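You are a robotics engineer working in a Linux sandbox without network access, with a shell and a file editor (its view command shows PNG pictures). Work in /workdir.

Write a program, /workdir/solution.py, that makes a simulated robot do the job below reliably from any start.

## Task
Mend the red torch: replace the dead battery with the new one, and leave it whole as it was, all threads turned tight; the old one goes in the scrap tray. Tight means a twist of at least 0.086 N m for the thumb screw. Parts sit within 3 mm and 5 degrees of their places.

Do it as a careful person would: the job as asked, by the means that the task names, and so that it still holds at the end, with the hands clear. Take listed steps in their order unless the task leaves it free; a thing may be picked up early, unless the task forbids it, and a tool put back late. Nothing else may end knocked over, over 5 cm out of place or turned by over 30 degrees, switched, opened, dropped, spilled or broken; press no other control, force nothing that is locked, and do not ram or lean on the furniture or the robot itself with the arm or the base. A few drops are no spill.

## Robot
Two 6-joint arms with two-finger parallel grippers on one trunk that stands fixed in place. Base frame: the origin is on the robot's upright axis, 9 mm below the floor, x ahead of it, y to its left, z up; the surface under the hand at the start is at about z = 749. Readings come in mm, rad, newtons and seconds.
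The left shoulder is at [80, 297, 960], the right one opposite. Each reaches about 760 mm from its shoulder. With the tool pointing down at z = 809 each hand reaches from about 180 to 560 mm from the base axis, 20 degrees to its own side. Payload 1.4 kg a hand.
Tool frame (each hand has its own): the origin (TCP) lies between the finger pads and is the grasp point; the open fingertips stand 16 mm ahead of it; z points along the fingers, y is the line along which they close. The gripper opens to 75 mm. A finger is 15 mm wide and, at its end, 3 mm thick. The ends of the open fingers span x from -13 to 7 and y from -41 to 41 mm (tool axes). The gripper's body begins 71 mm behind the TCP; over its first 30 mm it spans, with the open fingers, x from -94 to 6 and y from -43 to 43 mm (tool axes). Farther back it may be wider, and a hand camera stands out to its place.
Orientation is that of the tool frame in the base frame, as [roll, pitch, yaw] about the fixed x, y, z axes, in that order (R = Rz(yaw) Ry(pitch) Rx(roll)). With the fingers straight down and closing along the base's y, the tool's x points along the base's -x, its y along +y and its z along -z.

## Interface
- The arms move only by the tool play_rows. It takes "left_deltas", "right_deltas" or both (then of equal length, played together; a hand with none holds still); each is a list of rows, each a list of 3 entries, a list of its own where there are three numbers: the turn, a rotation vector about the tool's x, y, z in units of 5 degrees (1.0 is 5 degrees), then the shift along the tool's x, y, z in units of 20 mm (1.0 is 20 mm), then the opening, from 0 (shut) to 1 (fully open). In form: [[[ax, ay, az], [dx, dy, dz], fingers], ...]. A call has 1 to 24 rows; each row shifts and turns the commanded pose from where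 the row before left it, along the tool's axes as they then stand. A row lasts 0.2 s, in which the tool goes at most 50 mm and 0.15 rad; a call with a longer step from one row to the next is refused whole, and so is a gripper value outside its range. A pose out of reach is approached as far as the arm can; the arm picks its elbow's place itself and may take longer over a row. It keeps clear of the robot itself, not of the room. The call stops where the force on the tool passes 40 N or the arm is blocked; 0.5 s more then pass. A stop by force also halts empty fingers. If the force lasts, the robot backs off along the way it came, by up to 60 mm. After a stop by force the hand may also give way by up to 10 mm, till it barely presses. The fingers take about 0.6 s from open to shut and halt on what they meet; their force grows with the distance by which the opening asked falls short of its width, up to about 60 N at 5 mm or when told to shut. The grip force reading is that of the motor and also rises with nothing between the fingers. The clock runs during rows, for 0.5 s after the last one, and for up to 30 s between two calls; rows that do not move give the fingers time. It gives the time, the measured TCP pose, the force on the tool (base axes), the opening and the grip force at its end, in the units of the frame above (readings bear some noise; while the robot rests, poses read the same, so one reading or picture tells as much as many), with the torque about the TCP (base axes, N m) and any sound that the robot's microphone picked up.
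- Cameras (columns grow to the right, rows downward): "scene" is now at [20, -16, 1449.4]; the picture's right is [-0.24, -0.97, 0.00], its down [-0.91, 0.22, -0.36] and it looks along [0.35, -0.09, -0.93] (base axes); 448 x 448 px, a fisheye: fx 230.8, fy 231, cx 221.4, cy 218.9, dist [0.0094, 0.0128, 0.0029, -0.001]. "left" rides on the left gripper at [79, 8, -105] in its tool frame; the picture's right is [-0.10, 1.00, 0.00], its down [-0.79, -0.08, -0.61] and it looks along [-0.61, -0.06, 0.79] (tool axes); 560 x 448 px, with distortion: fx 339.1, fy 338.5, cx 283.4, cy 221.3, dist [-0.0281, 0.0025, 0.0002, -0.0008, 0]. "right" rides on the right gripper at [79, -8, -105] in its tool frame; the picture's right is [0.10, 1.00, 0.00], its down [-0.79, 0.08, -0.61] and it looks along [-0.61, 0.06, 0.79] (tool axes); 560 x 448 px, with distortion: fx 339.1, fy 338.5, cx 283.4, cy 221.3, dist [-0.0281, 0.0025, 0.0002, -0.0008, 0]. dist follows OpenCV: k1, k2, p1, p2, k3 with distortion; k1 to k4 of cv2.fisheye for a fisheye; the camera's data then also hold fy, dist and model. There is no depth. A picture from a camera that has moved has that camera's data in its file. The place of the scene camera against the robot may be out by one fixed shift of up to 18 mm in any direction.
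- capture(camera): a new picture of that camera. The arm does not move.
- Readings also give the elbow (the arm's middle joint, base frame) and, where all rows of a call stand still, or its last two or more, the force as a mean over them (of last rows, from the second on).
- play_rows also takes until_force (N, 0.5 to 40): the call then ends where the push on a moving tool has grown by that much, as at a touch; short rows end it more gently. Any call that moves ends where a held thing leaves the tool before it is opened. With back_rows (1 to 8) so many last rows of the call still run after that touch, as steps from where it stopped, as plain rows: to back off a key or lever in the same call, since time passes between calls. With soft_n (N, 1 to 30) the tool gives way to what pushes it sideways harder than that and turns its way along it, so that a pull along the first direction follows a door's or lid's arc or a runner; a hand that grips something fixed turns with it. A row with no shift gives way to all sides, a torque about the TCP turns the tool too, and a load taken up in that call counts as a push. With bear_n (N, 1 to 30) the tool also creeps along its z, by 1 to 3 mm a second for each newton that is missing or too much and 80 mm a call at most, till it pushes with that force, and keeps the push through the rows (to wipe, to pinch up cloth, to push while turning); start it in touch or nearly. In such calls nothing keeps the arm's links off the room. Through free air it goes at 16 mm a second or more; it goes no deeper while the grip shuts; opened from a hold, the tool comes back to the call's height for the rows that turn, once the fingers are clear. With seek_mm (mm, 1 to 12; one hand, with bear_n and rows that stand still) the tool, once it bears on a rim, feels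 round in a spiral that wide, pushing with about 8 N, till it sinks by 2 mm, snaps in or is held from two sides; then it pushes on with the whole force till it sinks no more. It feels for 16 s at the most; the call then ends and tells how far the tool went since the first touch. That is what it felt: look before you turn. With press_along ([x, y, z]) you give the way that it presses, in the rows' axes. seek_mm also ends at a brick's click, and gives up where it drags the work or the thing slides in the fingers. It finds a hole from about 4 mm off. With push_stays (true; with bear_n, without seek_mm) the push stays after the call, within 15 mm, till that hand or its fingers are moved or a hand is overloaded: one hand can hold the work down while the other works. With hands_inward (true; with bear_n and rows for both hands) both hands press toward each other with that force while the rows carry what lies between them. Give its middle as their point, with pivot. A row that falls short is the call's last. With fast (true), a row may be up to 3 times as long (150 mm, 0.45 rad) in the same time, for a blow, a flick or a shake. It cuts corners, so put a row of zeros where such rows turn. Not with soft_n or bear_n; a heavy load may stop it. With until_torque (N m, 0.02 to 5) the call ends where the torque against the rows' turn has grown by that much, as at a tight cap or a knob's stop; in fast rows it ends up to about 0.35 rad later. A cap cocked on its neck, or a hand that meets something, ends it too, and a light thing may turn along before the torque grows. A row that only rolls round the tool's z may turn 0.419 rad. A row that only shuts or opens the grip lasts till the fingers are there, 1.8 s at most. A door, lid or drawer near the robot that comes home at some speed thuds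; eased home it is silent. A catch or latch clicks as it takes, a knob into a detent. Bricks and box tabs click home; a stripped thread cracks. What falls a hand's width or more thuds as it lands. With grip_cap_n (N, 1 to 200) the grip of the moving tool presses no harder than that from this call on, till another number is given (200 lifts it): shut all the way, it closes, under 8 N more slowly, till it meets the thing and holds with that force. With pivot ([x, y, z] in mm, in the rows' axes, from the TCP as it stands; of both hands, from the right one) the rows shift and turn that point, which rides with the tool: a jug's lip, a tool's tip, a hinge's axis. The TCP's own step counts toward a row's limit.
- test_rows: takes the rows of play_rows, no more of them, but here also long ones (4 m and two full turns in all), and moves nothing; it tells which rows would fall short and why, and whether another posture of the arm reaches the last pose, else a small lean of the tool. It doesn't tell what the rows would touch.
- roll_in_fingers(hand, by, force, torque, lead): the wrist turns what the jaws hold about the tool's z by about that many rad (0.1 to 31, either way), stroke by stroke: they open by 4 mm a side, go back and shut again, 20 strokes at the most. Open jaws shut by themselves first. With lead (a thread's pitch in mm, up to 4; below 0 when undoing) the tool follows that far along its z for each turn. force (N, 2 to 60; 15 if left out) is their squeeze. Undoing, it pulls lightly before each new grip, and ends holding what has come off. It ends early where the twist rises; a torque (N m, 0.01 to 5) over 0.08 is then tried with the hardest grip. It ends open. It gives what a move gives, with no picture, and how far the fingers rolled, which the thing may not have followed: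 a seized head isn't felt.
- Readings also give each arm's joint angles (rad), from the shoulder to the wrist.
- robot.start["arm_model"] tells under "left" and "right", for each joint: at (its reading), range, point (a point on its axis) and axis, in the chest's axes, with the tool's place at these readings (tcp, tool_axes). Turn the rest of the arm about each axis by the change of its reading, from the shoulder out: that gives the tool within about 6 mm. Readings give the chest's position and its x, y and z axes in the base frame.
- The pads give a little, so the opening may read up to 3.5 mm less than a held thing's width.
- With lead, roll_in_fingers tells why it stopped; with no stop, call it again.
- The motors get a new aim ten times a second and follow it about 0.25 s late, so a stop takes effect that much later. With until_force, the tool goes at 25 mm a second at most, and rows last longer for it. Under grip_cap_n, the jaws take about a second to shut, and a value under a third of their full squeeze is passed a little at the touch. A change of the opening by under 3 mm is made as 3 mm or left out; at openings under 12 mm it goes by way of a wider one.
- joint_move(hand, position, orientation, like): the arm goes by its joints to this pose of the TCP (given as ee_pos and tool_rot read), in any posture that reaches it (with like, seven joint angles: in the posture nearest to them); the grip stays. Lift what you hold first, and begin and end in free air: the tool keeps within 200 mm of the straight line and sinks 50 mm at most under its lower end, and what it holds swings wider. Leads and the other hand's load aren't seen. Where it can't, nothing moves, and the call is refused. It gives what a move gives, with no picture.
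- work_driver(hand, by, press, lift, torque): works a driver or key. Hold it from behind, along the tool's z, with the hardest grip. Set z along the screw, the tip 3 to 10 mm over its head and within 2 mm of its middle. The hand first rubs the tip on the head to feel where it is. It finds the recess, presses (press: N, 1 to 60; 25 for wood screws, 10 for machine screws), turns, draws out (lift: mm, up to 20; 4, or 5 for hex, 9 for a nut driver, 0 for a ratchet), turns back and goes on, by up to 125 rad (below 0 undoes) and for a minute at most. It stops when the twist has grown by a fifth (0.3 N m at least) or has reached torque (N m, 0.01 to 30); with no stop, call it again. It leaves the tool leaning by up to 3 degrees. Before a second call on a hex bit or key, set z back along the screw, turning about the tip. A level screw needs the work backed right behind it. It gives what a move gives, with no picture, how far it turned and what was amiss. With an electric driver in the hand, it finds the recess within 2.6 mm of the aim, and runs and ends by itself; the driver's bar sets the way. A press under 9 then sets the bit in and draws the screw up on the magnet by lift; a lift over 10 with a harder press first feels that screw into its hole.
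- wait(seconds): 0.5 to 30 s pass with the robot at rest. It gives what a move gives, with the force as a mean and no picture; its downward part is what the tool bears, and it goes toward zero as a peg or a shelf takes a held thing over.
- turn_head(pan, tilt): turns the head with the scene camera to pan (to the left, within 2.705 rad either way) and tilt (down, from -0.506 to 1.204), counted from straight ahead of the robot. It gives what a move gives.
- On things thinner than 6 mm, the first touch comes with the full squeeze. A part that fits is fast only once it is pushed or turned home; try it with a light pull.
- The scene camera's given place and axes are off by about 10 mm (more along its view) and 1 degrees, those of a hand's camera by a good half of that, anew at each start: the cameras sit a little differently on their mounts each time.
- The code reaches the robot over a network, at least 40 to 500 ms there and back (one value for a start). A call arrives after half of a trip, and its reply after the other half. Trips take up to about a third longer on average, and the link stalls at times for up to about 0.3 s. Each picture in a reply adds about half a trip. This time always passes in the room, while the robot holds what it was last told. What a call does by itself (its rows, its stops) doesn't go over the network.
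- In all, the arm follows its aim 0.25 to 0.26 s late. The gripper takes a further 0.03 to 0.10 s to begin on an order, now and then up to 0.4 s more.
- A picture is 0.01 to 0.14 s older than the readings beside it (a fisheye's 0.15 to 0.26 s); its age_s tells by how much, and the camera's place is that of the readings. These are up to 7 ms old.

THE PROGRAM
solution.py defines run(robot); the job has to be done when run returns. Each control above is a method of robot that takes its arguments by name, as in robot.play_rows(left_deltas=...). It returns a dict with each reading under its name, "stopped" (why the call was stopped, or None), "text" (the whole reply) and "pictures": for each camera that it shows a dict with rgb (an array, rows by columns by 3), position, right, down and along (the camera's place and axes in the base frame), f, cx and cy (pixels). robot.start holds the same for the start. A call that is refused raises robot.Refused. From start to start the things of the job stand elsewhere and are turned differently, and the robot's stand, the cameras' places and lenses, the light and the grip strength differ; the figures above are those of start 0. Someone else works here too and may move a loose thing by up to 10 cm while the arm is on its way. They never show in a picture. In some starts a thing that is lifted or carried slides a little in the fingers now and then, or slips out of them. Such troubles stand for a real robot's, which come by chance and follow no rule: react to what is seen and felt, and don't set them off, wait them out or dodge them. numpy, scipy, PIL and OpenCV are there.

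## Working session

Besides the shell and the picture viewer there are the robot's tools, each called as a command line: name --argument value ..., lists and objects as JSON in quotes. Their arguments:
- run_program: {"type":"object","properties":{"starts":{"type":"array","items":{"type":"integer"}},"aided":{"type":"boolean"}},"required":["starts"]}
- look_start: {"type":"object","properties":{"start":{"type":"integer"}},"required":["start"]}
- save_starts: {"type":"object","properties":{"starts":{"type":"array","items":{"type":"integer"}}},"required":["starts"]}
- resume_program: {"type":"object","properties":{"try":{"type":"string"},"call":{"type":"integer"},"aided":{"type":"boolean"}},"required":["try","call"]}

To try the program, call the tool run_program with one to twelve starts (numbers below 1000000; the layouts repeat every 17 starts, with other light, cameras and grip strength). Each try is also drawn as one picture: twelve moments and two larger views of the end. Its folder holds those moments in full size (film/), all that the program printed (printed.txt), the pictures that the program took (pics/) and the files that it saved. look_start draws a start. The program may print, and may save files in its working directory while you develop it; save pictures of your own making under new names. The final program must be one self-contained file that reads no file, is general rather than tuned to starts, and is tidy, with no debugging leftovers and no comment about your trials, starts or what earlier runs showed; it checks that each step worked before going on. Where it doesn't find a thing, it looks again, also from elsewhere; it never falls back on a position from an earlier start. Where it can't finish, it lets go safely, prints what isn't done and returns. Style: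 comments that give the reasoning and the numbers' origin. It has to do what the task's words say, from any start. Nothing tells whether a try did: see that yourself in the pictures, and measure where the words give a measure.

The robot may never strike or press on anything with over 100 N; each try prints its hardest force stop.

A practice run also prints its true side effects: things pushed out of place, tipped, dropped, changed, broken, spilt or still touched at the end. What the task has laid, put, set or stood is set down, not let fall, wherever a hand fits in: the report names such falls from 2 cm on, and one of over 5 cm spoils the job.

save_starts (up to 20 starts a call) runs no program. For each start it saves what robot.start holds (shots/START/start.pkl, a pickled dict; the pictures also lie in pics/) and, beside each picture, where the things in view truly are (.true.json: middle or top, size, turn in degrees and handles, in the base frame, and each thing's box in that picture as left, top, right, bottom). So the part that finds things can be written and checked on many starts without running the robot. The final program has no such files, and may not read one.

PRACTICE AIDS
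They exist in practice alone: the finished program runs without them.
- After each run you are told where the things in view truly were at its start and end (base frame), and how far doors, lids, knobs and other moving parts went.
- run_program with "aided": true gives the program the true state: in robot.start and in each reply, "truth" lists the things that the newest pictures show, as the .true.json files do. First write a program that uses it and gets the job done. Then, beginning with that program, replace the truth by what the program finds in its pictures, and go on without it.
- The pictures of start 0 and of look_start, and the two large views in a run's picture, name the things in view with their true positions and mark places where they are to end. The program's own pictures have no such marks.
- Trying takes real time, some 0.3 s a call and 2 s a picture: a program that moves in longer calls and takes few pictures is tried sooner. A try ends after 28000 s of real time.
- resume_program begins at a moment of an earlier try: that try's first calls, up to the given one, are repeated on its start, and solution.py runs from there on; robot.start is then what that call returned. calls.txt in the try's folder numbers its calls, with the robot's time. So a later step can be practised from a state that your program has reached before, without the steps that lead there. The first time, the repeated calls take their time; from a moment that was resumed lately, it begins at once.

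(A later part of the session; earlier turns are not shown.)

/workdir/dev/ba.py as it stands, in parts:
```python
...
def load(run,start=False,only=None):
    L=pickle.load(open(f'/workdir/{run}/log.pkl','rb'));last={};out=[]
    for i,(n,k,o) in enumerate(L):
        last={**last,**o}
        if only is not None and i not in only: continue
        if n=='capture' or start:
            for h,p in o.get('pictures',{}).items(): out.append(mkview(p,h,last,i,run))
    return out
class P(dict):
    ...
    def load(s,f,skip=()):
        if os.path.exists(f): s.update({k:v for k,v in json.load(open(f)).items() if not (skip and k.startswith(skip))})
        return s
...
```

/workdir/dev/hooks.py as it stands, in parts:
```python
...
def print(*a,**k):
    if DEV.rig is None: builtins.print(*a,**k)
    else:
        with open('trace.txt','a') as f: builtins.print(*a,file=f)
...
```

```bash
cd /workdir && cat src/80_screws.py src/85_opening.py dev/hooks.py dev/build.py dev/x_open.py dev/x.py dev/tr.sh dev/pics.py dev/lib.py dev/reach.py; ls runs | tail -30; ls
```

```text
# ---------------------------------------------------------------------------------------------
# The thumb screws. They stay in their holes in the cover, which later guides them back.
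# ---------------------------------------------------------------------------------------------

class Knob:
    """Turns a thumb screw with the fingertips, in strokes as long as the wrist allows."""

    PITCH = 0.7  # M4

    def __init__(self, rig, name):
        self.belief, self.name = rig.belief, name
        choices = []
        for arm, self.lean in itertools.product(rig.arms, (0, 8, 16, 24)):
            yaws = bearing(self.belief.pose(name)[:3, 3] - arm.shoulder) + np.arange(-116, 117, 2.0)
            barred = np.flatnonzero(np.r_[True, arm.room(np.array([self.tool(yaw) for yaw in yaws])) < 4, True])
            k = np.diff(barred).argmax()
            yaws = yaws[barred[k]:barred[k + 1] - 1]
            choices.append((2 * len(yaws) - self.lean - 25 * (arm is rig.right), arm, self.lean, yaws))
        _, self.arm, self.lean, yaws = max(choices, key=lambda choice: choice[0])
        if len(yaws) < 25:
            raise Trouble(f"no hand can turn the {name}")
        self.low, self.high = yaws[[0, -1]]
        self.turns = (self.high - self.low) / 360
        dev_say(name, self.arm.hand, self.lean, self.low, self.high)  #DEV

    def tool(self, yaw, height=0.0):
        """The pads, 4 mm from their ends, on the middle of the head. A lean brings the wrist, which
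        stands beside the fingers' line, over the screw and so saves reach."""
        head = apply(self.belief.pose(self.name, "body"), (41 + height) * UP)
        return self.belief.pose("body") @ shift(*head) @ pointing(yaw, self.lean) @ shift(1, 0, 4 - TIP)

    def look(self):
        jolted(self.belief)
        self.belief.loosen(self.name, spread([0.1, 0.1, 0.5], 0.1))
        see(self.arm)

    def approach(self, yaw):
        go(self.arm, self.tool(yaw, 35), 40)
        self.look()
        self.arm.settle(self.tool(yaw), 1.5)

    def stroke(self, start, end, squeeze):
        """Grips, turns, opens and goes back, all in one call. A light push keeps the torch from
        walking in its cradle."""
        yaws = np.linspace(start, end, int(abs(end - start) / 23.5) + 2)
        there = [self.tool(yaw, (yaw - start) / 360 * self.PITCH) for yaw in yaws]
        self.arm.drive([(there[0], 0 * UP, 30), (there[0], 0 * UP, 0)] + [(T, -2.5 * UP, 0) for T in there[1:-1]]
                       + [(there[-1], 0 * UP, 0)] + [(T, 0 * UP, 30) for T in there[::-1]], fast=True, grip_cap_n=squeeze)

    def is_free(self, yaw):
        """Tries to lift the screw by 9 mm. If it holds, that is a pull of only 3 N."""
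        arm = self.arm
        arm.settle(self.tool(yaw), 1)
        arm.grip(0, 15)
        start = arm.pose
        arm.press(raised(start, 9), 0 * UP)
        rise = (arm.pose - start)[2, 3]
        dev_say("rise", rise)  #DEV
        arm.press(start, 0 * UP)
        arm.grip(30)
        return rise > 5.5


def undo_screw(rig, name):
    knob = Knob(rig, name)
    knob.approach(knob.low)
    for k in range(1, int(14 / knob.turns)):
        knob.stroke(knob.low, knob.high, 60 if k % 12 == 1 else 20)
        if k % 2 == 0:
            knob.look()
            dev_say("at", k, knob.belief.pose(name, "body")[:3, 3], knob.belief.pose("body"))  #DEV
        if k * knob.turns > 3.6 and knob.is_free(knob.low):  # six turns of the thread are in the body
            return
    raise Trouble(f"the {name} doesn't come free")
# ---------------------------------------------------------------------------------------------
# Taking the torch apart
# ---------------------------------------------------------------------------------------------

def remove_cover(rig):
    """Lifting the cover prises the clip off the body's half of the handle; it stays on the cover's."""
    move = reach_for(rig, "cover")[0]
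    arm = move.arm
    take_hold(move, "cover")
    arm.press(raised(arm.pose, 50), 0 * UP, 4)
    dev_true("body", "cover", "clip")  #DEV
    jolted(rig.belief)
    watch(arm)
    dev_true("body", "cover", "clip")  #DEV
    set_down(arm, move.goal)


def remove_lamp(rig):
    move = reach_for(rig, "lamp")[0]
    arm = move.arm
    take_hold(move, "lamp")
    arm.press(raised(arm.pose, 25), 0 * UP, 4)
    jolted(rig.belief)
    watch(arm)
    dev_true("body", "lamp")  #DEV
    set_down(arm, move.goal)


def remove_keeper(rig):
    """The keeper's peg holds more than the torch weighs, so it is rocked off like a tooth while
    the fingertips press on the battery."""
    belief = rig.belief
    move = reach_for(rig, "keeper")[0]
    arm = move.arm
    T = raised(belief.pose("keeper") @ move.grasp, -2.5)
    arm.press(T, -8 * UP, jaws=27)
    take_hold(move, "keeper", 200)
    pivot = belief.pose("body") @ PARTS["keeper"].seat
    heard = len(rig.sounds)
    for angle in (5, 9, -6, 14):
        arm.press(pivot @ turn("y", -angle) @ inv(pivot) @ T, -8 * UP)
        if "pop" in " ".join(rig.sounds[heard:]):
            break
    arm.press(T, 0 * UP)
    arm.press(raised(T, 25), 0 * UP, 4)
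    jolted(belief)
    watch(arm)
    dev_true("body", "keeper")  #DEV
    set_down(arm, move.goal)


def hold_down(arm):
    """Presses the body into its cradle with the shut fingertips, beside the other hand."""
    belief, other = arm.belief, arm.rig.other(arm)
    body, space, points = belief.pose("body"), Space(belief, []), hand_points(arm.hand, 0)
    other_hand = gripper(other.hand, round(other.opening), False)

    def merit(T):
        X = apply(T, points)
        apart = min(other_hand.gap(apply(inv(raised(other.pose, h)), X)) for h in (0, 20, 40))
        return min(arm.room(T), apart, 3 * space.gap(X[points[:, 2] < -10]), 18)

    places = [apply(body, p) for p in ((22, 2, 14), (-88, -7, 14))]  # on the bulkhead, on the pillar
    T = max((shift(*p) @ pointing(bearing(p - arm.shoulder) + swing, 58) @ turn("z", roll) @ shift(0, 0, -TIP)
             for p in places for swing in (0, 15, -15, 30, -30, 45, -45) for roll in (90, -90)), key=merit)
    dev_say("hold", merit(T), T)  #DEV
    if merit(T) < 5:
        raise Trouble("there is no room to hold the torch down")
    away = raised(T @ shift(0, 0, -70), 40)
    arm.travel(away, 0)
    see(arm)
    arm.move(raised(T, 14))
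    see(arm)
    arm.settle(raised(T, 8), 1.5)
    arm.press(T, -12 * UP)
    return T, away


def remove_battery(rig, goals):
    belief = rig.belief
    move = reach_for(rig, "dead battery", goals)[0]
    arm, helper = move.arm, rig.other(move.arm)
    take_hold(move, "dead battery")
    held, away = hold_down(helper)
    T = arm.pose
    for h in (10, 20, 30, 45):
        arm.press(raised(T, h), 0 * UP, 4)
    helper.press(raised(held, 12), 0 * UP, 15)
    helper.move(away)
    jolted(belief)
    watch(arm)
    dev_true("body", "dead")  #DEV
    set_down(arm, move.goal)
# development hooks
import pickle, os, base64, zlib, traceback, time
np.set_printoptions(precision=2, suppress=True, linewidth=200)
class DEV:
    log=[]; n=0; verbose=True; truth={}; snaps={}; draw=True; out='.'; t0=time.time(); torch=None; rig=None
import builtins
def print(*a,**k):
    if DEV.rig is None: builtins.print(*a,**k)
    else:
        with open('trace.txt','a') as f: builtins.print(*a,file=f)
def ff(v,d=1): return ' '.join(f'{x:.{d}f}' for x in v)
def dev_truth(reply):
    for t in reply.get('truth') or []:
        if 'centre' in t: DEV.truth[t['name']]=t
    if DEV.torch is None and 'case cover' in DEV.truth:
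        t=DEV.truth['case cover'];DEV.torch=shift(*t['centre'][:2],t['foot_top_z'][0])@turn('z',t['yaw'])@shift(0,-14.5,-40)
def dev_state(b):
    d=dict(b.__dict__);d['shape']={n:[k for k,v in globals().items() if v is s][0] for n,s in b.shape.items()}
    return pickle.dumps(d)
def dev_restore(b,blob):
    d=pickle.loads(blob);d['shape']={n:globals()[k] for n,k in d['shape'].items()};b.__dict__.update(d)
def dev_call(rig,control,k,o):
    DEV.n+=1;dev_truth(o);o=dict(o);o['n']=DEV.n
    o['pictures']={c:{a:(None if a=='rgb' else v) for a,v in p.items()}|{'key':p['rgb'][200,200:208].tobytes()} for c,p in (o.get('pictures') or {}).items()}
    if control=='capture': o['belief']=zlib.compress(dev_state(rig.belief))
    else: o['arms']={a.hand:(a.command,a.lag,a.pose) for a in rig.arms}
    DEV.log.append((control,k,o))
    if control=='capture' or not DEV.verbose: return
    for h in [h for h in SIDE if h+'_deltas' in k or k.get('hand')==h] or ['left']:
        a=getattr(rig,h);T=a.pose;R=a.base[:3,:3];r=rig.readings
        e=Rotation.from_matrix((T@turn('y',180))[:3,:3]).as_euler('ZYX',degrees=True)*[1,-1,1]
        extra={a:b for a,b in o.items() if not a.startswith(('left','right','chest','head','clock','text','pictures','truth','stopped in','stops so','arms')) and b is not None and a!='n'}
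        opt=' '.join(f'{a}={b}' for a,b in k.items() if not a.endswith('deltas') and a!='hand')
        print(f"{DEV.n} t{r['clock']:.0f} {h[0].upper()}{len(k.get(h+'_deltas',[])) or control} {opt} tip[{ff(apply(T,TIP*UP))}] r[{ff(e)}] push[{ff(a.push)}] Mz{r[h+'_moment'][2]} o{r[h+'_opening']} g{r[h+'_grip_force']:.0f}",extra or '')
def dev_spot(name,L):
    if DEV.verbose: print('   spot',name,'; '.join(f'{s:.2f} [{ff(T[:3,3],0)} {yaw_of(T):.0f}]' for s,T in L[:3]))
def dev_fit(b,pic,names,m,d,share,enough):
    found,poses,z=m.found,m.poses,m.z
    if m.count<8:
        if DEV.verbose: print("   fit: not in view",names[0])
        return
    if DEV.verbose: print(f"   fit {DEV.n}{pic.camera[0]} {share:.2f}{'' if share>=enough else ' NO'} z{norm(z):.1f}",'; '.join(f"{n} {e.agreement(T):.2f}/{len(e)}"+(f" [{ff(x)}]" if i==0 else '') for i,(n,e,T,x) in enumerate(zip(names,found,poses,d.reshape(-1,6)))))
    if not DEV.draw: return
    s=2
    if not hasattr(pic,'im'): pic.im=cv2.resize(np.clip(255*(np.maximum(pic.rgb[...,::-1],0)/255.)**.8,0,255).astype(np.uint8),None,fx=s,fy=s,interpolation=cv2.INTER_CUBIC);pic.n=DEV.n
    for E,T in zip(found,poses):
        if not len(E): continue
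        r,t,_=E.residuals(T,2.);u=(pic.project(apply(T,E.points))+.5)*s-.5
        for a,m,c in zip(u,r,t):
            cv2.circle(pic.im,tuple(np.rint(a*16).astype(int)),16,(255,0,255) if share<enough else (0,255,0) if abs(m)<.6 and c>.12 else (0,255,255) if abs(m)<1.2 and c>.12 else (255,128,0),-1,cv2.LINE_AA,4)
    cv2.imwrite(f'{DEV.out}/fit_{pic.n:04d}.jpg',pic.im[::-1,::-1],[cv2.IMWRITE_JPEG_QUALITY,80])
def dev_save():
    pickle.dump(DEV.log,open('log.pkl','wb'));pickle.dump(DEV.snaps,open('snaps.pkl','wb'))
def dev_snap(tag=''):
    rig=DEV.rig
    if rig is None: return
    print('== SNAP',DEV.n,tag,f'({time.time()-DEV.t0:.0f} s)')
    if DEV.n in DEV.snaps: return
    DEV.snaps[DEV.n]=zlib.compress(pickle.dumps((dev_state(rig.belief),{h:{k:v for k,v in getattr(rig,h).__dict__.items() if k not in('rig','belief')} for h in SIDE},rig.readings|{'pictures':{}},DEV.torch,rig.bench.__dict__)))
def dev_resume(rig,resume):
    st,arms,readings,DEV.torch,rig.bench.__dict__=pickle.loads(zlib.decompress(base64.b64decode(resume[1])));DEV.n=resume[0]
    dev_restore(rig.belief,st)
    for h in SIDE: getattr(rig,h).__dict__.update(arms[h])
def dev_say(*a): print('   >',*[ff(x) if isinstance(x,np.ndarray) and x.ndim==1 else ff(to_vector(x)) if isinstance(x,np.ndarray) else round(float(x),2) if isinstance(x,(float,np.floating)) else x for x in a])
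def dev_true(*names):
    if DEV.rig is None: return
    for t in DEV.rig.readings.get('truth') or []:
        if 'centre' in t and any(n in t['name'] for n in names):
            T=inv(DEV.torch)@shift(*t['centre']);print('    true',t['name'],ff(T[:3,3]),'yaw',round(wrap(t.get('yaw',0)-yaw_of(DEV.torch))),'tilt',t.get('tilt'),ff(np.array(t.get('foot_top_z',[0,0]))-DEV.torch[2,3],0))
def run(robot):
    rig=DEV.rig=Rig(robot);DEV.log.append(('start',{},dict(robot.start)))
    try:
        if RESUME: dev_resume(rig,RESUME)
        dev_truth(robot.start)
        main(rig,rig.belief,rig.left,rig.right)
    except Exception as e: builtins.print("FAILED",repr(e));print(traceback.format_exc()[-900:])
    finally: dev_snap('end');dev_save()
"""build.py final | build.py script.py [run call]"""
import sys,glob,pickle,base64,re
parts=[open(f).read().rstrip('\n')+'\n' for f in sorted(glob.glob('/workdir/src/*.py'))]
s='\n\n'.join(parts)
if sys.argv[1]=='final':
    s=''.join(l for l in s.splitlines(True) if not l.rstrip().endswith('#DEV'))
else:
    s+='\n'+open('/workdir/dev/hooks.py').read()
    r=None
    if len(sys.argv)>2:
        d=glob.glob(f'/workdir/runs/{sys.argv[2]}*')[0];n=int(sys.argv[3]);r=(n,base64.b64encode(pickle.load(open(d+'/snaps.pkl','rb'))[n]).decode())
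    s+=f'RESUME={r!r}\n'+open(sys.argv[1]).read()
open('/workdir/solution.py','w').write(s)
compile(s,'solution.py','exec')
def main(rig,b,L,R):
    survey(rig)
    find(rig,'tray',TRAY,shift(190,-60,0));dev_true('tray');dev_say(b.pose('tray'))
    find(rig,'new battery',BATTERY,shift(170,60,0));dev_true('new');dev_say(b.pose('new battery'));dev_snap('surveyed')
    tray=[b.pose('tray')@shift(0,0,4)@turn('z',a) for a in (0,180)];seat=[b.pose('body')@BATTERY_SEAT]
    rig.bench.kept=[apply(m.goal,BATTERY.skin) for m in plan(rig,'dead battery',tray)+plan(rig,'new battery',seat,8)]
    for n in SCREWS: undo_screw(rig,n);dev_snap(n)
    remove_cover(rig);dev_snap('cover');remove_lamp(rig);dev_snap('lamp');remove_keeper(rig);dev_snap('keeper');remove_battery(rig,tray);dev_snap('battery')
    while norm(b.pose('dead battery','tray')[:2,3])>25:
        m=reach_for(rig,'dead battery',tray)[0];take_hold(m,'dead battery');set_down(m.arm,m.goal);dev_true('dead')
    dev_snap('scrapped')
    while len(plan(rig,'new battery',seat,8))>1:
        m=reach_for(rig,'new battery',seat,8)
        if len(m)==1: break
        m=m[0];take_hold(m,'new battery');set_down(m.arm,m.goal);dev_true('new')
def main(rig,b,L,R):
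    b.load['right']=0;R.held=None;b.put('cover',np.eye(4),SEATED,'body');R.grip(75);R.move(raised(R.pose,60))
    for n in SCREWS:
        k=Knob(rig,n);k.approach(k.low);k.is_free(k.low)
    dev_snap('a')
    T=b.pose('clip')@shift(0,0,6)@pointing(180,8)@shift(0,0,-TIP);dev_say(R.room(T))
    go(R,raised(T,40),40);jolted(b);see(R);T=b.pose('clip')@shift(0,0,6)@pointing(180,8)@shift(0,0,-TIP);R.settle(T);R.grip(0,200);dev_snap('b')
    P=b.pose('clip')@shift(0,0,10)
    for a in (2,-2,4,-4,6,-6,9,-9):
        R.press(P@turn('y',a)@inv(P)@T,-4*UP)
        if rig.sounds: break
    R.press(T,0*UP);R.look();dev_true('body','cover','clip')
    R.press(raised(T,12),0*UP);R.look();dev_true('body','cover','clip')
#!/bin/bash
# tr.sh 031_0 from to [width]
d=/workdir/runs/${1%_*}_start${1#*_}
awk -v a=$2 -v b=$3 '/^[0-9]+ t/{n=$1} /^   fit [0-9]/{n=$2+0} n>=a&&n<=b' $d/trace.txt | sed -E 's/; (front|rear) screw [0-9.]+\/[0-9]+//g; s/; the commanded pose.*//; s/grip_cap_n/cap/; s/ Mz-?0\.0[0-9]?//' | cut -c1-${4:-170}
"""pics.py run n1 n2 ... [-s scale] [-c cols] [--crop x0 y0 x1 y1 (upright picture)] [-f]"""
from lib import *
import argparse
a=argparse.ArgumentParser();a.add_argument('run');a.add_argument('ns',nargs='*',type=int);a.add_argument('-c',type=int,default=2);a.add_argument('-s',type=float,default=1);a.add_argument('--crop',type=int,nargs=4);a.add_argument('-g',type=float,default=.8);a.add_argument('-f',action='store_true')
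a=a.parse_args();d=rundir(a.run);L=[]
for v in views(a.run,a.ns or None):
    n=v.i;im=(255*(v.raw[::-1,::-1,::-1]/255.)**a.g).astype('u1');k=1
    if a.f and glob.glob(f'{d}/fit_{n:04d}.jpg'): im=cv2.imread(f'{d}/fit_{n:04d}.jpg');k=2
    if a.crop: im=im[k*a.crop[1]:k*a.crop[3],k*a.crop[0]:k*a.crop[2]]
    im=cv2.resize(im,None,fx=a.s/k,fy=a.s/k,interpolation=cv2.INTER_CUBIC if a.s>k else cv2.INTER_AREA);cv2.putText(im,f'{n}{v.h[0]}',(3,14),0,.5,(0,255,255),1);L.append(im)
a.c=min(a.c,len(L))
while len(L)%a.c: L.append(L[0]*0)
cv2.imwrite('/workdir/dev/m.png',np.vstack([np.hstack(L[i:i+a.c]) for i in range(0,len(L),a.c)]))
"""development: the program's own code, and the pictures of a run with the belief at that time"""
import sys,glob,json,pickle,zlib,cv2,numpy as np
for f in sorted(glob.glob('/workdir/src/*.py')): exec(compile(open(f).read(),f,'exec'))
exec(open('/workdir/dev/hooks.py').read());DEV.draw=False;DEV.out='/tmp'
def rundir(run):
    r,_,s=run.partition('_');return sorted(glob.glob(f'/workdir/runs/{r}_start{s or "*"}'))[0]
class V: pass
def views(run,ns=None):
    out=[];d0=rundir(run);L=[(k,o) for n,k,o in pickle.load(open(d0+'/log.pkl','rb')) if n=='capture']
    files={}
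    if not os.path.exists(d0+'/keys.pkl'):
        for f in glob.glob(d0+'/pics/*.png'): files[cv2.imread(f)[200,200:208,::-1].tobytes()]=f
        try: pickle.dump(files,open(d0+'/keys.pkl','wb'))
        except Exception: pass
    else: files=pickle.load(open(d0+'/keys.pkl','rb'))
    for k,o in L:
        if ns is None or o['n'] in ns:
            v=V();v.h=k['camera'];d=dict(o['pictures'][v.h]);d['rgb']=cv2.imread(files[d['key']])[...,::-1]
            v.pic=Picture(d,v.h);v.raw=d['rgb'];v.i=o['n'];v.run=run;v.truth=o.get('truth')
            v.b=Belief();dev_restore(v.b,zlib.decompress(o['belief']));out.append(v)
    return out
def truth(s):
    T={}
    for c in ('scene','left','right'):
        for t in json.load(open(f'/workdir/shots/{s}/pics/000_{c}.true.json'))['things']:
            if 'centre' in t: T[t['name']]=t
    return T
def torchframe(s):
    t=truth(s)['case cover'];return shift(*t['centre'][:2],t['foot_top_z'][0])@turn('z',t['yaw'])@shift(0,-14.5,-40)
BAT=[(267,1,-66),(221,39,-113),(196,71,39),(97,123,-6),(213,32,98),(248,114,179),(163,147,-16),(222,-7,-36),(-1,133,39),(248,20,131),(232,173,-61),(173,90,110),(218,79,148),(220,128,46),(254,42,-172),(223,-13,-17),(144,142,159)]
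def fake(s):
    r=V();r.start=pickle.load(open(f'/workdir/shots/{s}/start.pkl','rb'));rig=Rig(r);b=rig.belief;T=torchframe(s);t=truth(s)['scrap tray']
    add(b,'cradle',CRADLE,T,LYING,None);add(b,'body',BODY,shift(0,0,SPLIT),LYING)
    for n in list(PARTS)[:4]: add(b,n,PARTS[n].shape,PARTS[n].seat,LYING,'body')
    add(b,'clip',CLIP,CLIP_SEAT,LYING,'cover')
    for n in SCREWS: add(b,n,SCREW,SCREWS[n],LYING,'cover')
    add(b,'tray',TRAY,inv(T)@shift(*t['centre'][:2],T[2,3])@turn('z',t['yaw']),LYING)
    add(b,'new battery',BATTERY,shift(*BAT[s][:2])@turn('z',BAT[s][2]),LYING)
    g=rig.bench.grid;rig.bench.votes=1.*((g[...,1]>-235)&(g[...,0]>-340)&~((abs(g[...,0]+209)<45)&(abs(g[...,1]-95)<20)))
    return rig
def loadsnap(run,n):
    d=rundir(run);r=V();blob=pickle.load(open(d+'/snaps.pkl','rb'))[n];r.start=pickle.loads(zlib.decompress(blob))[2];rig=Rig(r);dev_resume(rig,(n,base64.b64encode(blob)));return rig
from lib import *
import lib
def say(*a): builtins.print(a[1][:5],*[f"{m[0][0]}{m[1]}{m[2] if any(m[2]) else ''}r{m[3]}@{m[4]}".replace(', ',',') for m in a[2:]],end='; ')
for s in map(int,sys.argv[1:]) if sys.argv[1:] else range(17):
    rig=fake(s);b=rig.belief;t=time.time();print('\n',s,'rest',*[round(float(a.room(rest_pose(a)))) for a in rig.arms],end=' ')
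    try:
        tray=[b.pose('tray')@shift(0,0,4)@turn('z',a) for a in (0,180)];seat=[b.pose('body')@BATTERY_SEAT]
        lib.dev_say=lambda *a:0
        rig.bench.kept=[apply(m.goal,BATTERY.skin) for m in plan(rig,'dead battery',tray)+plan(rig,'new battery',seat,8)]
        for n in ('cover','lamp','keeper','dead battery'):
            lib.dev_say=say if n[0] in 'cd' else lambda *a:0
            m=plan(rig,n,tray if n[0]=='d' else None);b.put(n,m[-1].goal,LYING,'cradle')
        plan(rig,'new battery',seat,8)
    except Trouble as e: print(e)
015_start0
016_start0
017_start0
018_start0
019_start0
020_start0
021_start0
022_start0
023_start0
024_start0
024_start10
025_start0
025_start2
026_start2
026_start3
026_start5
026_start7
027_start0
028_start0
029_start0
030_start0
030_start10
030_start2
030_start5
031_start0
031_start10
031_start2
032_start0
033_start10
034_start10
dev
old
pics
runs
shots
solution.py
src
start0
```

View /workdir/start0/pics/000_scene.png

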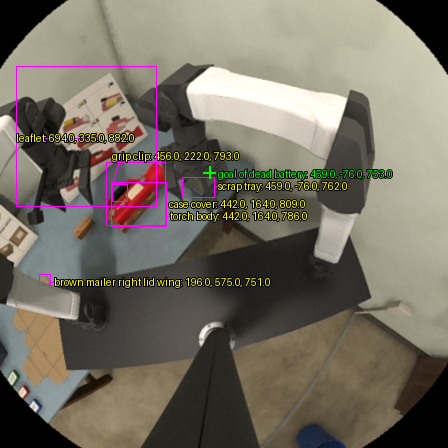

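```bash
cd /workdir && ls runs/031_start10 | head -30; cat runs/031_start10/printed.txt | head -20; python3 -c "
import json
for c in ('scene','left','right'):
  d=json.load(open('shots/0/pics/000_%s.true.json'%c))
  for t in d['things']: print(c,t)
" | cut -c1-330; dev/tr.sh 031_10 60 125
```

```text
calls.txt
film
film.png
fit_0000.jpg
fit_0001.jpg
fit_0002.jpg
fit_0005.jpg
fit_0007.jpg
fit_0009.jpg
fit_0012.jpg
fit_0014.jpg
fit_0016.jpg
fit_0019.jpg
fit_0021.jpg
fit_0023.jpg
fit_0027.jpg
fit_0030.jpg
fit_0033.jpg
fit_0044.jpg
fit_0065.jpg
fit_0070.jpg
fit_0073.jpg
fit_0076.jpg
fit_0092.jpg
fit_0110.jpg
fit_0112.jpg
fit_0118.jpg
log.pkl
pics
printed.txt
FAILED Trouble('the right arm stopped: out of reach')
scene {'name': 'new battery', 'centre': [600.0, -52.0, 764.0], 'size': [94.0, 44.0, 30.0], 'yaw': -117.0, 'tilt': 0, 'foot_top_z': [749.0, 779.0]}
scene {'name': 'case cover', 'centre': [442.0, 164.0, 809.0], 'size': [228.0, 107.0, 39.0], 'yaw': -51.0, 'tilt': 0, 'foot_top_z': [789.0, 828.0], 'box': [106, 162, 165, 225]}
scene {'name': 'grip clip', 'centre': [456.0, 222.0, 793.0], 'size': [52.0, 18.0, 22.0], 'yaw': -51.0, 'tilt': 0, 'foot_top_z': [782.0, 804.0], 'box': [112, 184, 127, 201]}
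scene {'name': 'thumb screw', 'centre': [366.0, 234.0, 808.0], 'size': [18.0, 18.0, 45.0], 'yaw': -51.0, 'tilt': 0, 'foot_top_z': [785.0, 830.0]}
scene {'name': 'scrap tray', 'top': [459.0, -76.0, 753.0], 'size': [125.0, 80.0], 'yaw': -51.0}
scene {'name': 'torch body', 'centre': [442.0, 164.0, 786.0], 'size': [228.0, 107.0, 72.0], 'yaw': -51.0, 'tilt': 0, 'foot_top_z': [750.0, 822.0], 'box': [111, 182, 166, 226]}
scene {'name': 'scrap tray', 'centre': [459.0, -76.0, 762.0], 'size': [135.0, 90.0, 25.0], 'yaw': -51.0, 'tilt': 0, 'foot_top_z': [749.0, 774.0], 'box': [182, 177, 214, 197]}
scene {'name': 'leaflet', 'centre': [694.0, 335.0, 882.0], 'size': [420.0, 193.0, 265.0], 'yaw': -57.0, 'tilt': 0, 'foot_top_z': [749.0, 1015.0], 'box': [16, 66, 156, 206]}
scene {'name': 'brown mailer right lid wing', 'centre': [196.0, 575.0, 751.0], 'handles': [[218.0, 564.0, 751.0]], 'moves': 'turns', 'axis': [-0.77, -0.63, 0.0], 'pivot': [180.0, 592.0, 751.0], 'now': 0.0, 'shut_open': [90.0, 0.0], 'box': [39, 274, 50, 285]}
left {'name': 'new battery', 'centre': [600.0, -52.0, 764.0], 'size': [94.0, 44.0, 30.0], 'yaw': -117.0, 'tilt': 0, 'foot_top_z': [749.0, 779.0], 'box': [81, 268, 113, 301]}
left {'name': 'case cover', 'centre': [442.0, 164.0, 809.0], 'size': [228.0, 107.0, 39.0], 'yaw': -51.0, 'tilt': 0, 'foot_top_z': [789.0, 828.0], 'box': [131, 108, 308, 253]}
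left {'name': 'grip clip', 'centre': [456.0, 222.0, 793.0], 'size': [52.0, 18.0, 22.0], 'yaw': -51.0, 'tilt': 0, 'foot_top_z': [782.0, 804.0], 'box': [250, 184, 292, 229]}
left {'name': 'thumb screw', 'centre': [366.0, 234.0, 808.0], 'size': [18.0, 18.0, 45.0], 'yaw': -51.0, 'tilt': 0, 'foot_top_z': [785.0, 830.0], 'box': [258, 140, 277, 161]}
left {'name': 'scrap tray', 'top': [459.0, -76.0, 753.0], 'size': [125.0, 80.0], 'yaw': -51.0}
left {'name': 'torch body', 'centre': [442.0, 164.0, 786.0], 'size': [228.0, 107.0, 72.0], 'yaw': -51.0, 'tilt': 0, 'foot_top_z': [750.0, 822.0], 'box': [135, 104, 307, 231]}
left {'name': 'scrap tray', 'centre': [459.0, -76.0, 762.0], 'size': [135.0, 90.0, 25.0], 'yaw': -51.0, 'tilt': 0, 'foot_top_z': [749.0, 774.0], 'box': [-2, 168, 107, 268]}
left {'name': 'leaflet', 'centre': [694.0, 335.0, 882.0], 'size': [420.0, 193.0, 265.0], 'yaw': -57.0, 'tilt': 0, 'foot_top_z': [749.0, 1015.0], 'box': [232, 194, 574, 455]}
left {'name': 'brown mailer right lid wing', 'centre': [196.0, 575.0, 751.0], 'handles': [[218.0, 564.0, 751.0]], 'moves': 'turns', 'axis': [-0.77, -0.63, 0.0], 'pivot': [180.0, 592.0, 751.0], 'now': 0.0, 'shut_open': [90.0, 0.0]}
right {'name': 'new battery', 'centre': [600.0, -52.0, 764.0], 'size': [94.0, 44.0, 30.0], 'yaw': -117.0, 'tilt': 0, 'foot_top_z': [749.0, 779.0], 'box': [212, 274, 280, 323]}
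right {'name': 'case cover', 'centre': [442.0, 164.0, 809.0], 'size': [228.0, 107.0, 39.0], 'yaw': -51.0, 'tilt': 0, 'foot_top_z': [789.0, 828.0], 'box': [323, 172, 535, 300]}
right {'name': 'grip clip', 'centre': [456.0, 222.0, 793.0], 'size': [52.0, 18.0, 22.0], 'yaw': -51.0, 'tilt': 0, 'foot_top_z': [782.0, 804.0], 'box': [442, 241, 490, 272]}
right {'name': 'thumb screw', 'centre': [366.0, 234.0, 808.0], 'size': [18.0, 18.0, 45.0], 'yaw': -51.0, 'tilt': 0, 'foot_top_z': [785.0, 830.0], 'box': [513, 206, 536, 225]}
right {'name': 'scrap tray', 'top': [459.0, -76.0, 753.0], 'size': [125.0, 80.0], 'yaw': -51.0}
right {'name': 'torch body', 'centre': [442.0, 164.0, 786.0], 'size': [228.0, 107.0, 72.0], 'yaw': -51.0, 'tilt': 0, 'foot_top_z': [750.0, 822.0], 'box': [322, 167, 513, 266]}
right {'name': 'scrap tray', 'centre': [459.0, -76.0, 762.0], 'size': [135.0, 90.0, 25.0], 'yaw': -51.0, 'tilt': 0, 'foot_top_z': [749.0, 774.0], 'box': [183, 173, 293, 272]}
right {'name': 'leaflet', 'centre': [694.0, 335.0, 882.0], 'size': [420.0, 193.0, 265.0], 'yaw': -57.0, 'tilt': 0, 'foot_top_z': [749.0, 1015.0], 'box': [331, 266, 574, 454]}
right {'name': 'brown mailer right lid wing', 'centre': [196.0, 575.0, 751.0], 'handles': [[218.0, 564.0, 751.0]], 'moves': 'turns', 'axis': [-0.77, -0.63, 0.0], 'pivot': [180.0, 592.0, 751.0], 'now': 0.0, 'shut_open': [90.0, 0.0]}
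60 t147 R2  tip[41.0 -0.8 74.1] r[-8.3 0.6 0.4] push[-0.0 -0.2 0.5] o29.9 g0 
== SNAP 60 front screw (183 s)
   > rear screw left 0 -69.86 162.14
61 t148 R2  tip[42.1 -1.5 98.3] r[-8.8 1.0 0.5] push[-0.3 -0.2 0.4] o29.9 g0 
62 t153 R17  tip[201.1 -121.8 226.3] r[84.4 15.3 0.0] push[-0.0 0.1 -1.1] o74.5 g0 
63 t158 L24  tip[-185.0 11.7 150.6] r[-34.2 0.7 3.7] push[0.0 -0.0 0.4] o40.1 g0 
64 t161 L9  tip[-102.1 2.8 106.4] r[-70.1 0.2 0.0] push[0.2 0.1 0.1] o40.1 g0 
   fit 65l 0.83 z2.6 cradle 0.84/172 [1.6 0.1 0.8 -0.1 -0.1 0.0]; body 0.77/117; cover 0.89/205; clip 0.74/75
66 t164 L3  tip[-101.8 0.2 70.1] r[-70.2 0.8 -0.1] push[-0.2 -0.4 0.9] o40.1 g0 
67 t165 L1  tip[-101.4 1.1 72.2] r[-70.1 0.7 -0.3] push[0.1 -0.0 -0.1] o40.1 g0 
68 t170 L23 fast=True cap=60 tip[-102.0 -0.4 69.6] r[-69.7 1.0 -0.5] push[0.1 -0.0 0.6] o30.3 g0 
69 t177 L23 fast=True cap=20 tip[-101.8 0.6 69.8] r[-69.7 1.0 -0.3] push[-0.0 -0.1 0.8] o29.9 g0 
   fit 70l 0.82 z2.2 cradle 0.81/158 [-0.3 0.8 0.7 0.0 0.0 0.0]; body 0.90/111; cover 0.95/170; clip 0.37/81
   > at 2 -102.0 -0.1 -5.0 1.1 -0.7 40.1 -1.3 -0.0 0.0
71 t184 L23 fast=True cap=20 tip[-102.7 0.5 68.7] r[-69.6 1.4 -0.8] push[0.1 -0.2 1.1] o29.9 g0 
72 t191 L23 fast=True cap=20 tip[-105.5 2.0 68.6] r[-69.7 0.8 -1.0] push[0.4 -0.8 1.3] o29.9 g0 
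   fit 73l 0.75 z3.9 cradle 0.82/148 [1.1 -1.0 0.6 -0.1 -0.1 -0.1]; body 0.74/118; cover 0.91/170; clip 0.44/103
   > at 4 -102.0 -0.3 -4.1 1.6 -1.1 40.1 -2.4 0.1 0.0
74 t198 L23 fast=True cap=20 tip[-102.0 0.8 71.2] r[-69.9 2.5 -1.2] push[0.1 0.0 0.6] o29.9 g0 
75 t204 L23 fast=True cap=20 tip[-105.2 2.4 69.6] r[-69.7 2.1 -1.2] push[0.1 -0.8 1.6] o29.9 g0 
   fit 76l 0.81 z3.8 cradle 0.82/189 [-1.2 -0.2 -1.5 0.0 0.3 -0.1]; body 0.84/97; cover 0.88/169; clip 0.60/109
   > at 6 -102.0 -0.3 -3.7 0.8 -0.4 40.0 -1.3 0.1 0.0
77 t206 L1  tip[-103.0 1.4 72.8] r[-69.8 1.2 -0.6] push[-0.0 -0.2 0.3] o29.9 g0 
78 t207 L1  tip[-102.1 0.7 73.1] r[-69.8 1.3 -0.7] push[0.1 0.0 0.1] o29.9 g0 
79 t210 L2 cap=15 tip[-100.8 1.8 73.2] r[-69.7 1.1 -0.4] push[-0.1 -0.1 0.1] o17.0 g11 
80 t211 L2  tip[-100.5 1.0 77.6] r[-69.6 1.4 -0.6] push[-0.0 -0.2 1.4] o17.0 g12 
   > rise 4.4
81 t212 L2  tip[-101.5 1.7 73.5] r[-69.4 1.2 -0.7] push[0.2 0.2 -0.3] o17.3 g11 
82 t214 L2  tip[-101.6 2.0 72.8] r[-69.4 1.1 -0.7] push[0.2 0.1 0.0] o30.3 g0 
83 t220 L23 fast=True cap=20 tip[-103.7 1.4 71.9] r[-69.9 1.1 -0.8] push[0.1 -0.3 0.6] o29.9 g0 
84 t221 L1  tip[-102.5 0.5 71.9] r[-69.9 1.2 -0.7] push[0.0 -0.3 0.6] o29.9 g0 
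85 t222 L1  tip[-102.6 0.6 71.8] r[-69.9 1.1 -0.7] push[0.0 -0.3 0.6] o29.9 g0 
86 t223 L1  tip[-101.8 1.1 73.9] r[-69.9 1.1 -0.5] push[-0.0 -0.1 -0.1] o29.9 g0 
87 t226 L2 cap=15 tip[-101.4 0.6 74.7] r[-69.6 1.2 -0.5] push[0.0 0.2 -0.4] o17.0 g11 
88 t227 L2  tip[-100.7 0.1 79.0] r[-69.6 1.6 -0.5] push[-0.2 -0.2 1.6] o17.0 g11 
   > rise 4.24
89 t228 L2  tip[-101.7 0.6 74.9] r[-69.5 1.0 -0.5] push[0.0 -0.1 -0.0] o17.0 g11 
90 t230 L2  tip[-103.4 -0.8 73.9] r[-69.5 1.1 -0.7] push[0.0 -0.2 0.3] o29.9 g0 
91 t236 L23 fast=True cap=20 tip[-102.6 1.3 71.6] r[-69.5 1.3 -0.7] push[0.1 -0.1 0.6] o29.9 g0 
   fit 92l 0.78 z2.6 cradle 0.88/180 [-0.0 1.4 1.1 0.1 -0.1 0.1]; body 0.89/101; cover 0.94/170; clip 0.27/110
   > at 8 -102.1 -0.3 -3.1 -0.1 -0.6 40.1 -1.4 0.1 0.1
93 t238 L1  tip[-102.4 -0.2 72.8] r[-69.8 1.4 -0.9] push[0.1 0.1 0.3] o29.9 g0 
94 t239 L1  tip[-101.8 0.5 75.6] r[-69.3 1.2 -0.2] push[-0.2 -0.1 -0.2] o29.9 g0 
95 t241 L2 cap=15 tip[-101.9 0.8 77.0] r[-69.4 1.5 -0.4] push[0.1 0.5 -0.8] o17.0 g11 
96 t243 L2  tip[-101.0 -0.5 80.8] r[-69.4 1.8 -0.7] push[-0.1 -0.2 1.6] o17.0 g11 
   > rise 3.8
97 t244 L2  tip[-103.1 0.9 76.8] r[-69.2 1.7 -0.7] push[0.2 0.3 -0.0] o17.0 g11 
98 t245 L2  tip[-102.9 1.0 77.2] r[-69.3 1.6 -0.6] push[0.1 0.2 -0.1] o29.9 g0 
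99 t252 L23 fast=True cap=20 tip[-103.0 3.0 74.4] r[-69.6 1.4 -0.5] push[0.0 0.1 0.1] o29.9 g0 
100 t253 L1  tip[-102.8 1.6 74.8] r[-69.8 1.4 -0.7] push[0.1 0.2 -0.2] o29.9 g0 
101 t254 L1  tip[-102.5 1.4 74.9] r[-69.8 1.4 -0.6] push[-0.0 0.2 -0.2] o29.9 g0 
102 t256 L2 cap=15 tip[-101.8 1.0 77.4] r[-69.7 1.3 -0.4] push[-0.0 0.3 -1.0] o17.0 g11 
103 t258 L3  tip[-101.0 -0.4 84.3] r[-69.6 1.2 -0.4] push[-0.1 -0.3 0.7] o17.0 g10 
   > rise 6.9
104 t259 L2  tip[-101.6 1.4 77.3] r[-69.8 0.9 0.3] push[-0.5 -0.7 0.5] o17.0 g11 
105 t260 L2  tip[-103.4 -0.0 76.9] r[-69.7 1.3 -0.1] push[-0.3 -0.3 0.5] o29.9 g0 
== SNAP 105 rear screw (341 s)
   > plan cover ('right', (180, 0, 0), (0, 0), 27, '-180 -110 0')
106 t262 L1  tip[-105.4 -2.0 101.5] r[-69.7 1.3 -0.5] push[0.1 -0.1 0.1] o29.9 g0 
107 t268 L24  tip[-311.8 -32.5 205.2] r[37.5 9.9 5.3] push[0.2 -0.0 -0.5] o74.5 g0 
108 t270 L9  tip[-348.5 -66.5 226.4] r[74.2 15.3 0.0] push[0.0 0.1 -1.0] o74.5 g0 
109 t274 R14  tip[0.0 -2.0 113.3] r[-179.9 0.1 1.5] push[0.1 -0.1 -0.1] o74.5 g0 
   fit 110r 0.79 z2.3 cradle 0.75/135 [-0.4 -0.1 0.2 0.2 0.1 0.0]; body 0.36/36; cover 0.95/204; clip 0.99/37
111 t276 R2  tip[0.5 0.4 84.9] r[180.0 0.2 0.6] push[-0.1 -0.2 0.2] o74.5 g0 
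   fit 112r 0.75 z2.8 cradle 0.83/110 [1.1 0.1 -0.1 0.1 0.0 -0.1]; body 0.46/39; cover 0.84/275; clip 0.99/28
113 t279 R4  tip[-2.3 -0.5 46.4] r[-179.8 0.1 0.8] push[0.1 0.3 -0.8] o74.5 g0 
114 t280 R1  tip[-1.0 -0.0 45.1] r[-179.8 0.2 0.7] push[0.0 -0.0 0.0] o74.5 g0 
115 t281 R1  tip[0.2 -0.6 44.8] r[-179.8 0.1 0.8] push[-0.1 -0.0 0.2] o74.5 g0 
116 t283 R2 cap=30 tip[0.0 -1.0 43.1] r[-180.0 0.1 0.7] push[-0.0 -0.3 0.8] o55.8 g30 
117 t286 R12  tip[2.5 -5.9 81.1] r[179.9 -0.5 2.2] push[-0.8 0.3 3.7] o55.8 g30 
    true case cover 1.5 9.3 98.0 yaw 0 tilt 1 76 120
    true grip clip -33.7 57.3 80.0 yaw 0 tilt 1 69 91
    true torch body 1.5 9.3 73.0 yaw 0 tilt 2 34 111
   fit 118r 0.56 z2.4 cradle 0.75/46 [0.5 -0.6 -0.6 -0.1 -0.1 -0.2]; body 0.45/69
   fit 118r 0.77 z1.2 cover 0.77/280 [1.8 0.1 0.2 0.0 -0.4 0.0]
    true case cover 1.5 9.3 98.0 yaw 0 tilt 1 76 120
    true grip clip -33.7 57.3 80.0 yaw 0 tilt 1 69 92
    true torch body 1.5 9.3 73.0 yaw 0 tilt 2 34 111
119 t288 R1  tip[3.0 -8.4 90.1] r[179.8 -0.9 3.1] push[-0.5 0.3 2.1] o55.8 g31 
120 t291 R8  tip[-152.5 -87.3 68.8] r[-179.9 -0.4 1.2] push[-1.8 0.6 -6.7] o55.8 g31 
^^^^
  File "solution.py", line 1170, in go
    arm.travel(T, jaws)
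    ~~~~~~~~~~^^^^^^^^^
  File "solution.py", line 1047, in travel
    self.follow([raised(T, h) for T, h in zip(way[1:-1], lifts[1:])] + [raised(goal, lifts[-1])]
    ~~~~~~~~~~~^^^^^^^^^^^^^^^^^^^^^^^^^^^^^^^^^^^^^^^^^^^^^^^^^^^^^^^^^^^^^^^^^^^^^^^^^^^^^^^^^
                + line(raised(goal, lifts[-1]), goal, 25, 7), jaws)
                ^^^^^^^^^^^^^^^^^^^^^^^^^^^^^^^^^^^^^^^^^^^^^^^^^^^
  File "solution.py", line 1004, in follow
    self.drive([(T, 0 * UP, jaws) for T in poses])
    ~~~~~~~~~~^^^^^^^^^^^^^^^^^^^^^^^^^^^^^^^^^^^^
  File "solution.py", line 1000, in drive
    self.play(steps, **options)
    ~~~~~~~~~^^^^^^^^^^^^^^^^^^
  File "solution.py", line 988, in play
    raise Trouble(f"the {self.hand} arm stopped: {reply['stopped'] or 'out of reach'}")
<run_path>.Trouble: the right arm stopped: out of reach

== SNAP 120 end (373 s)
```

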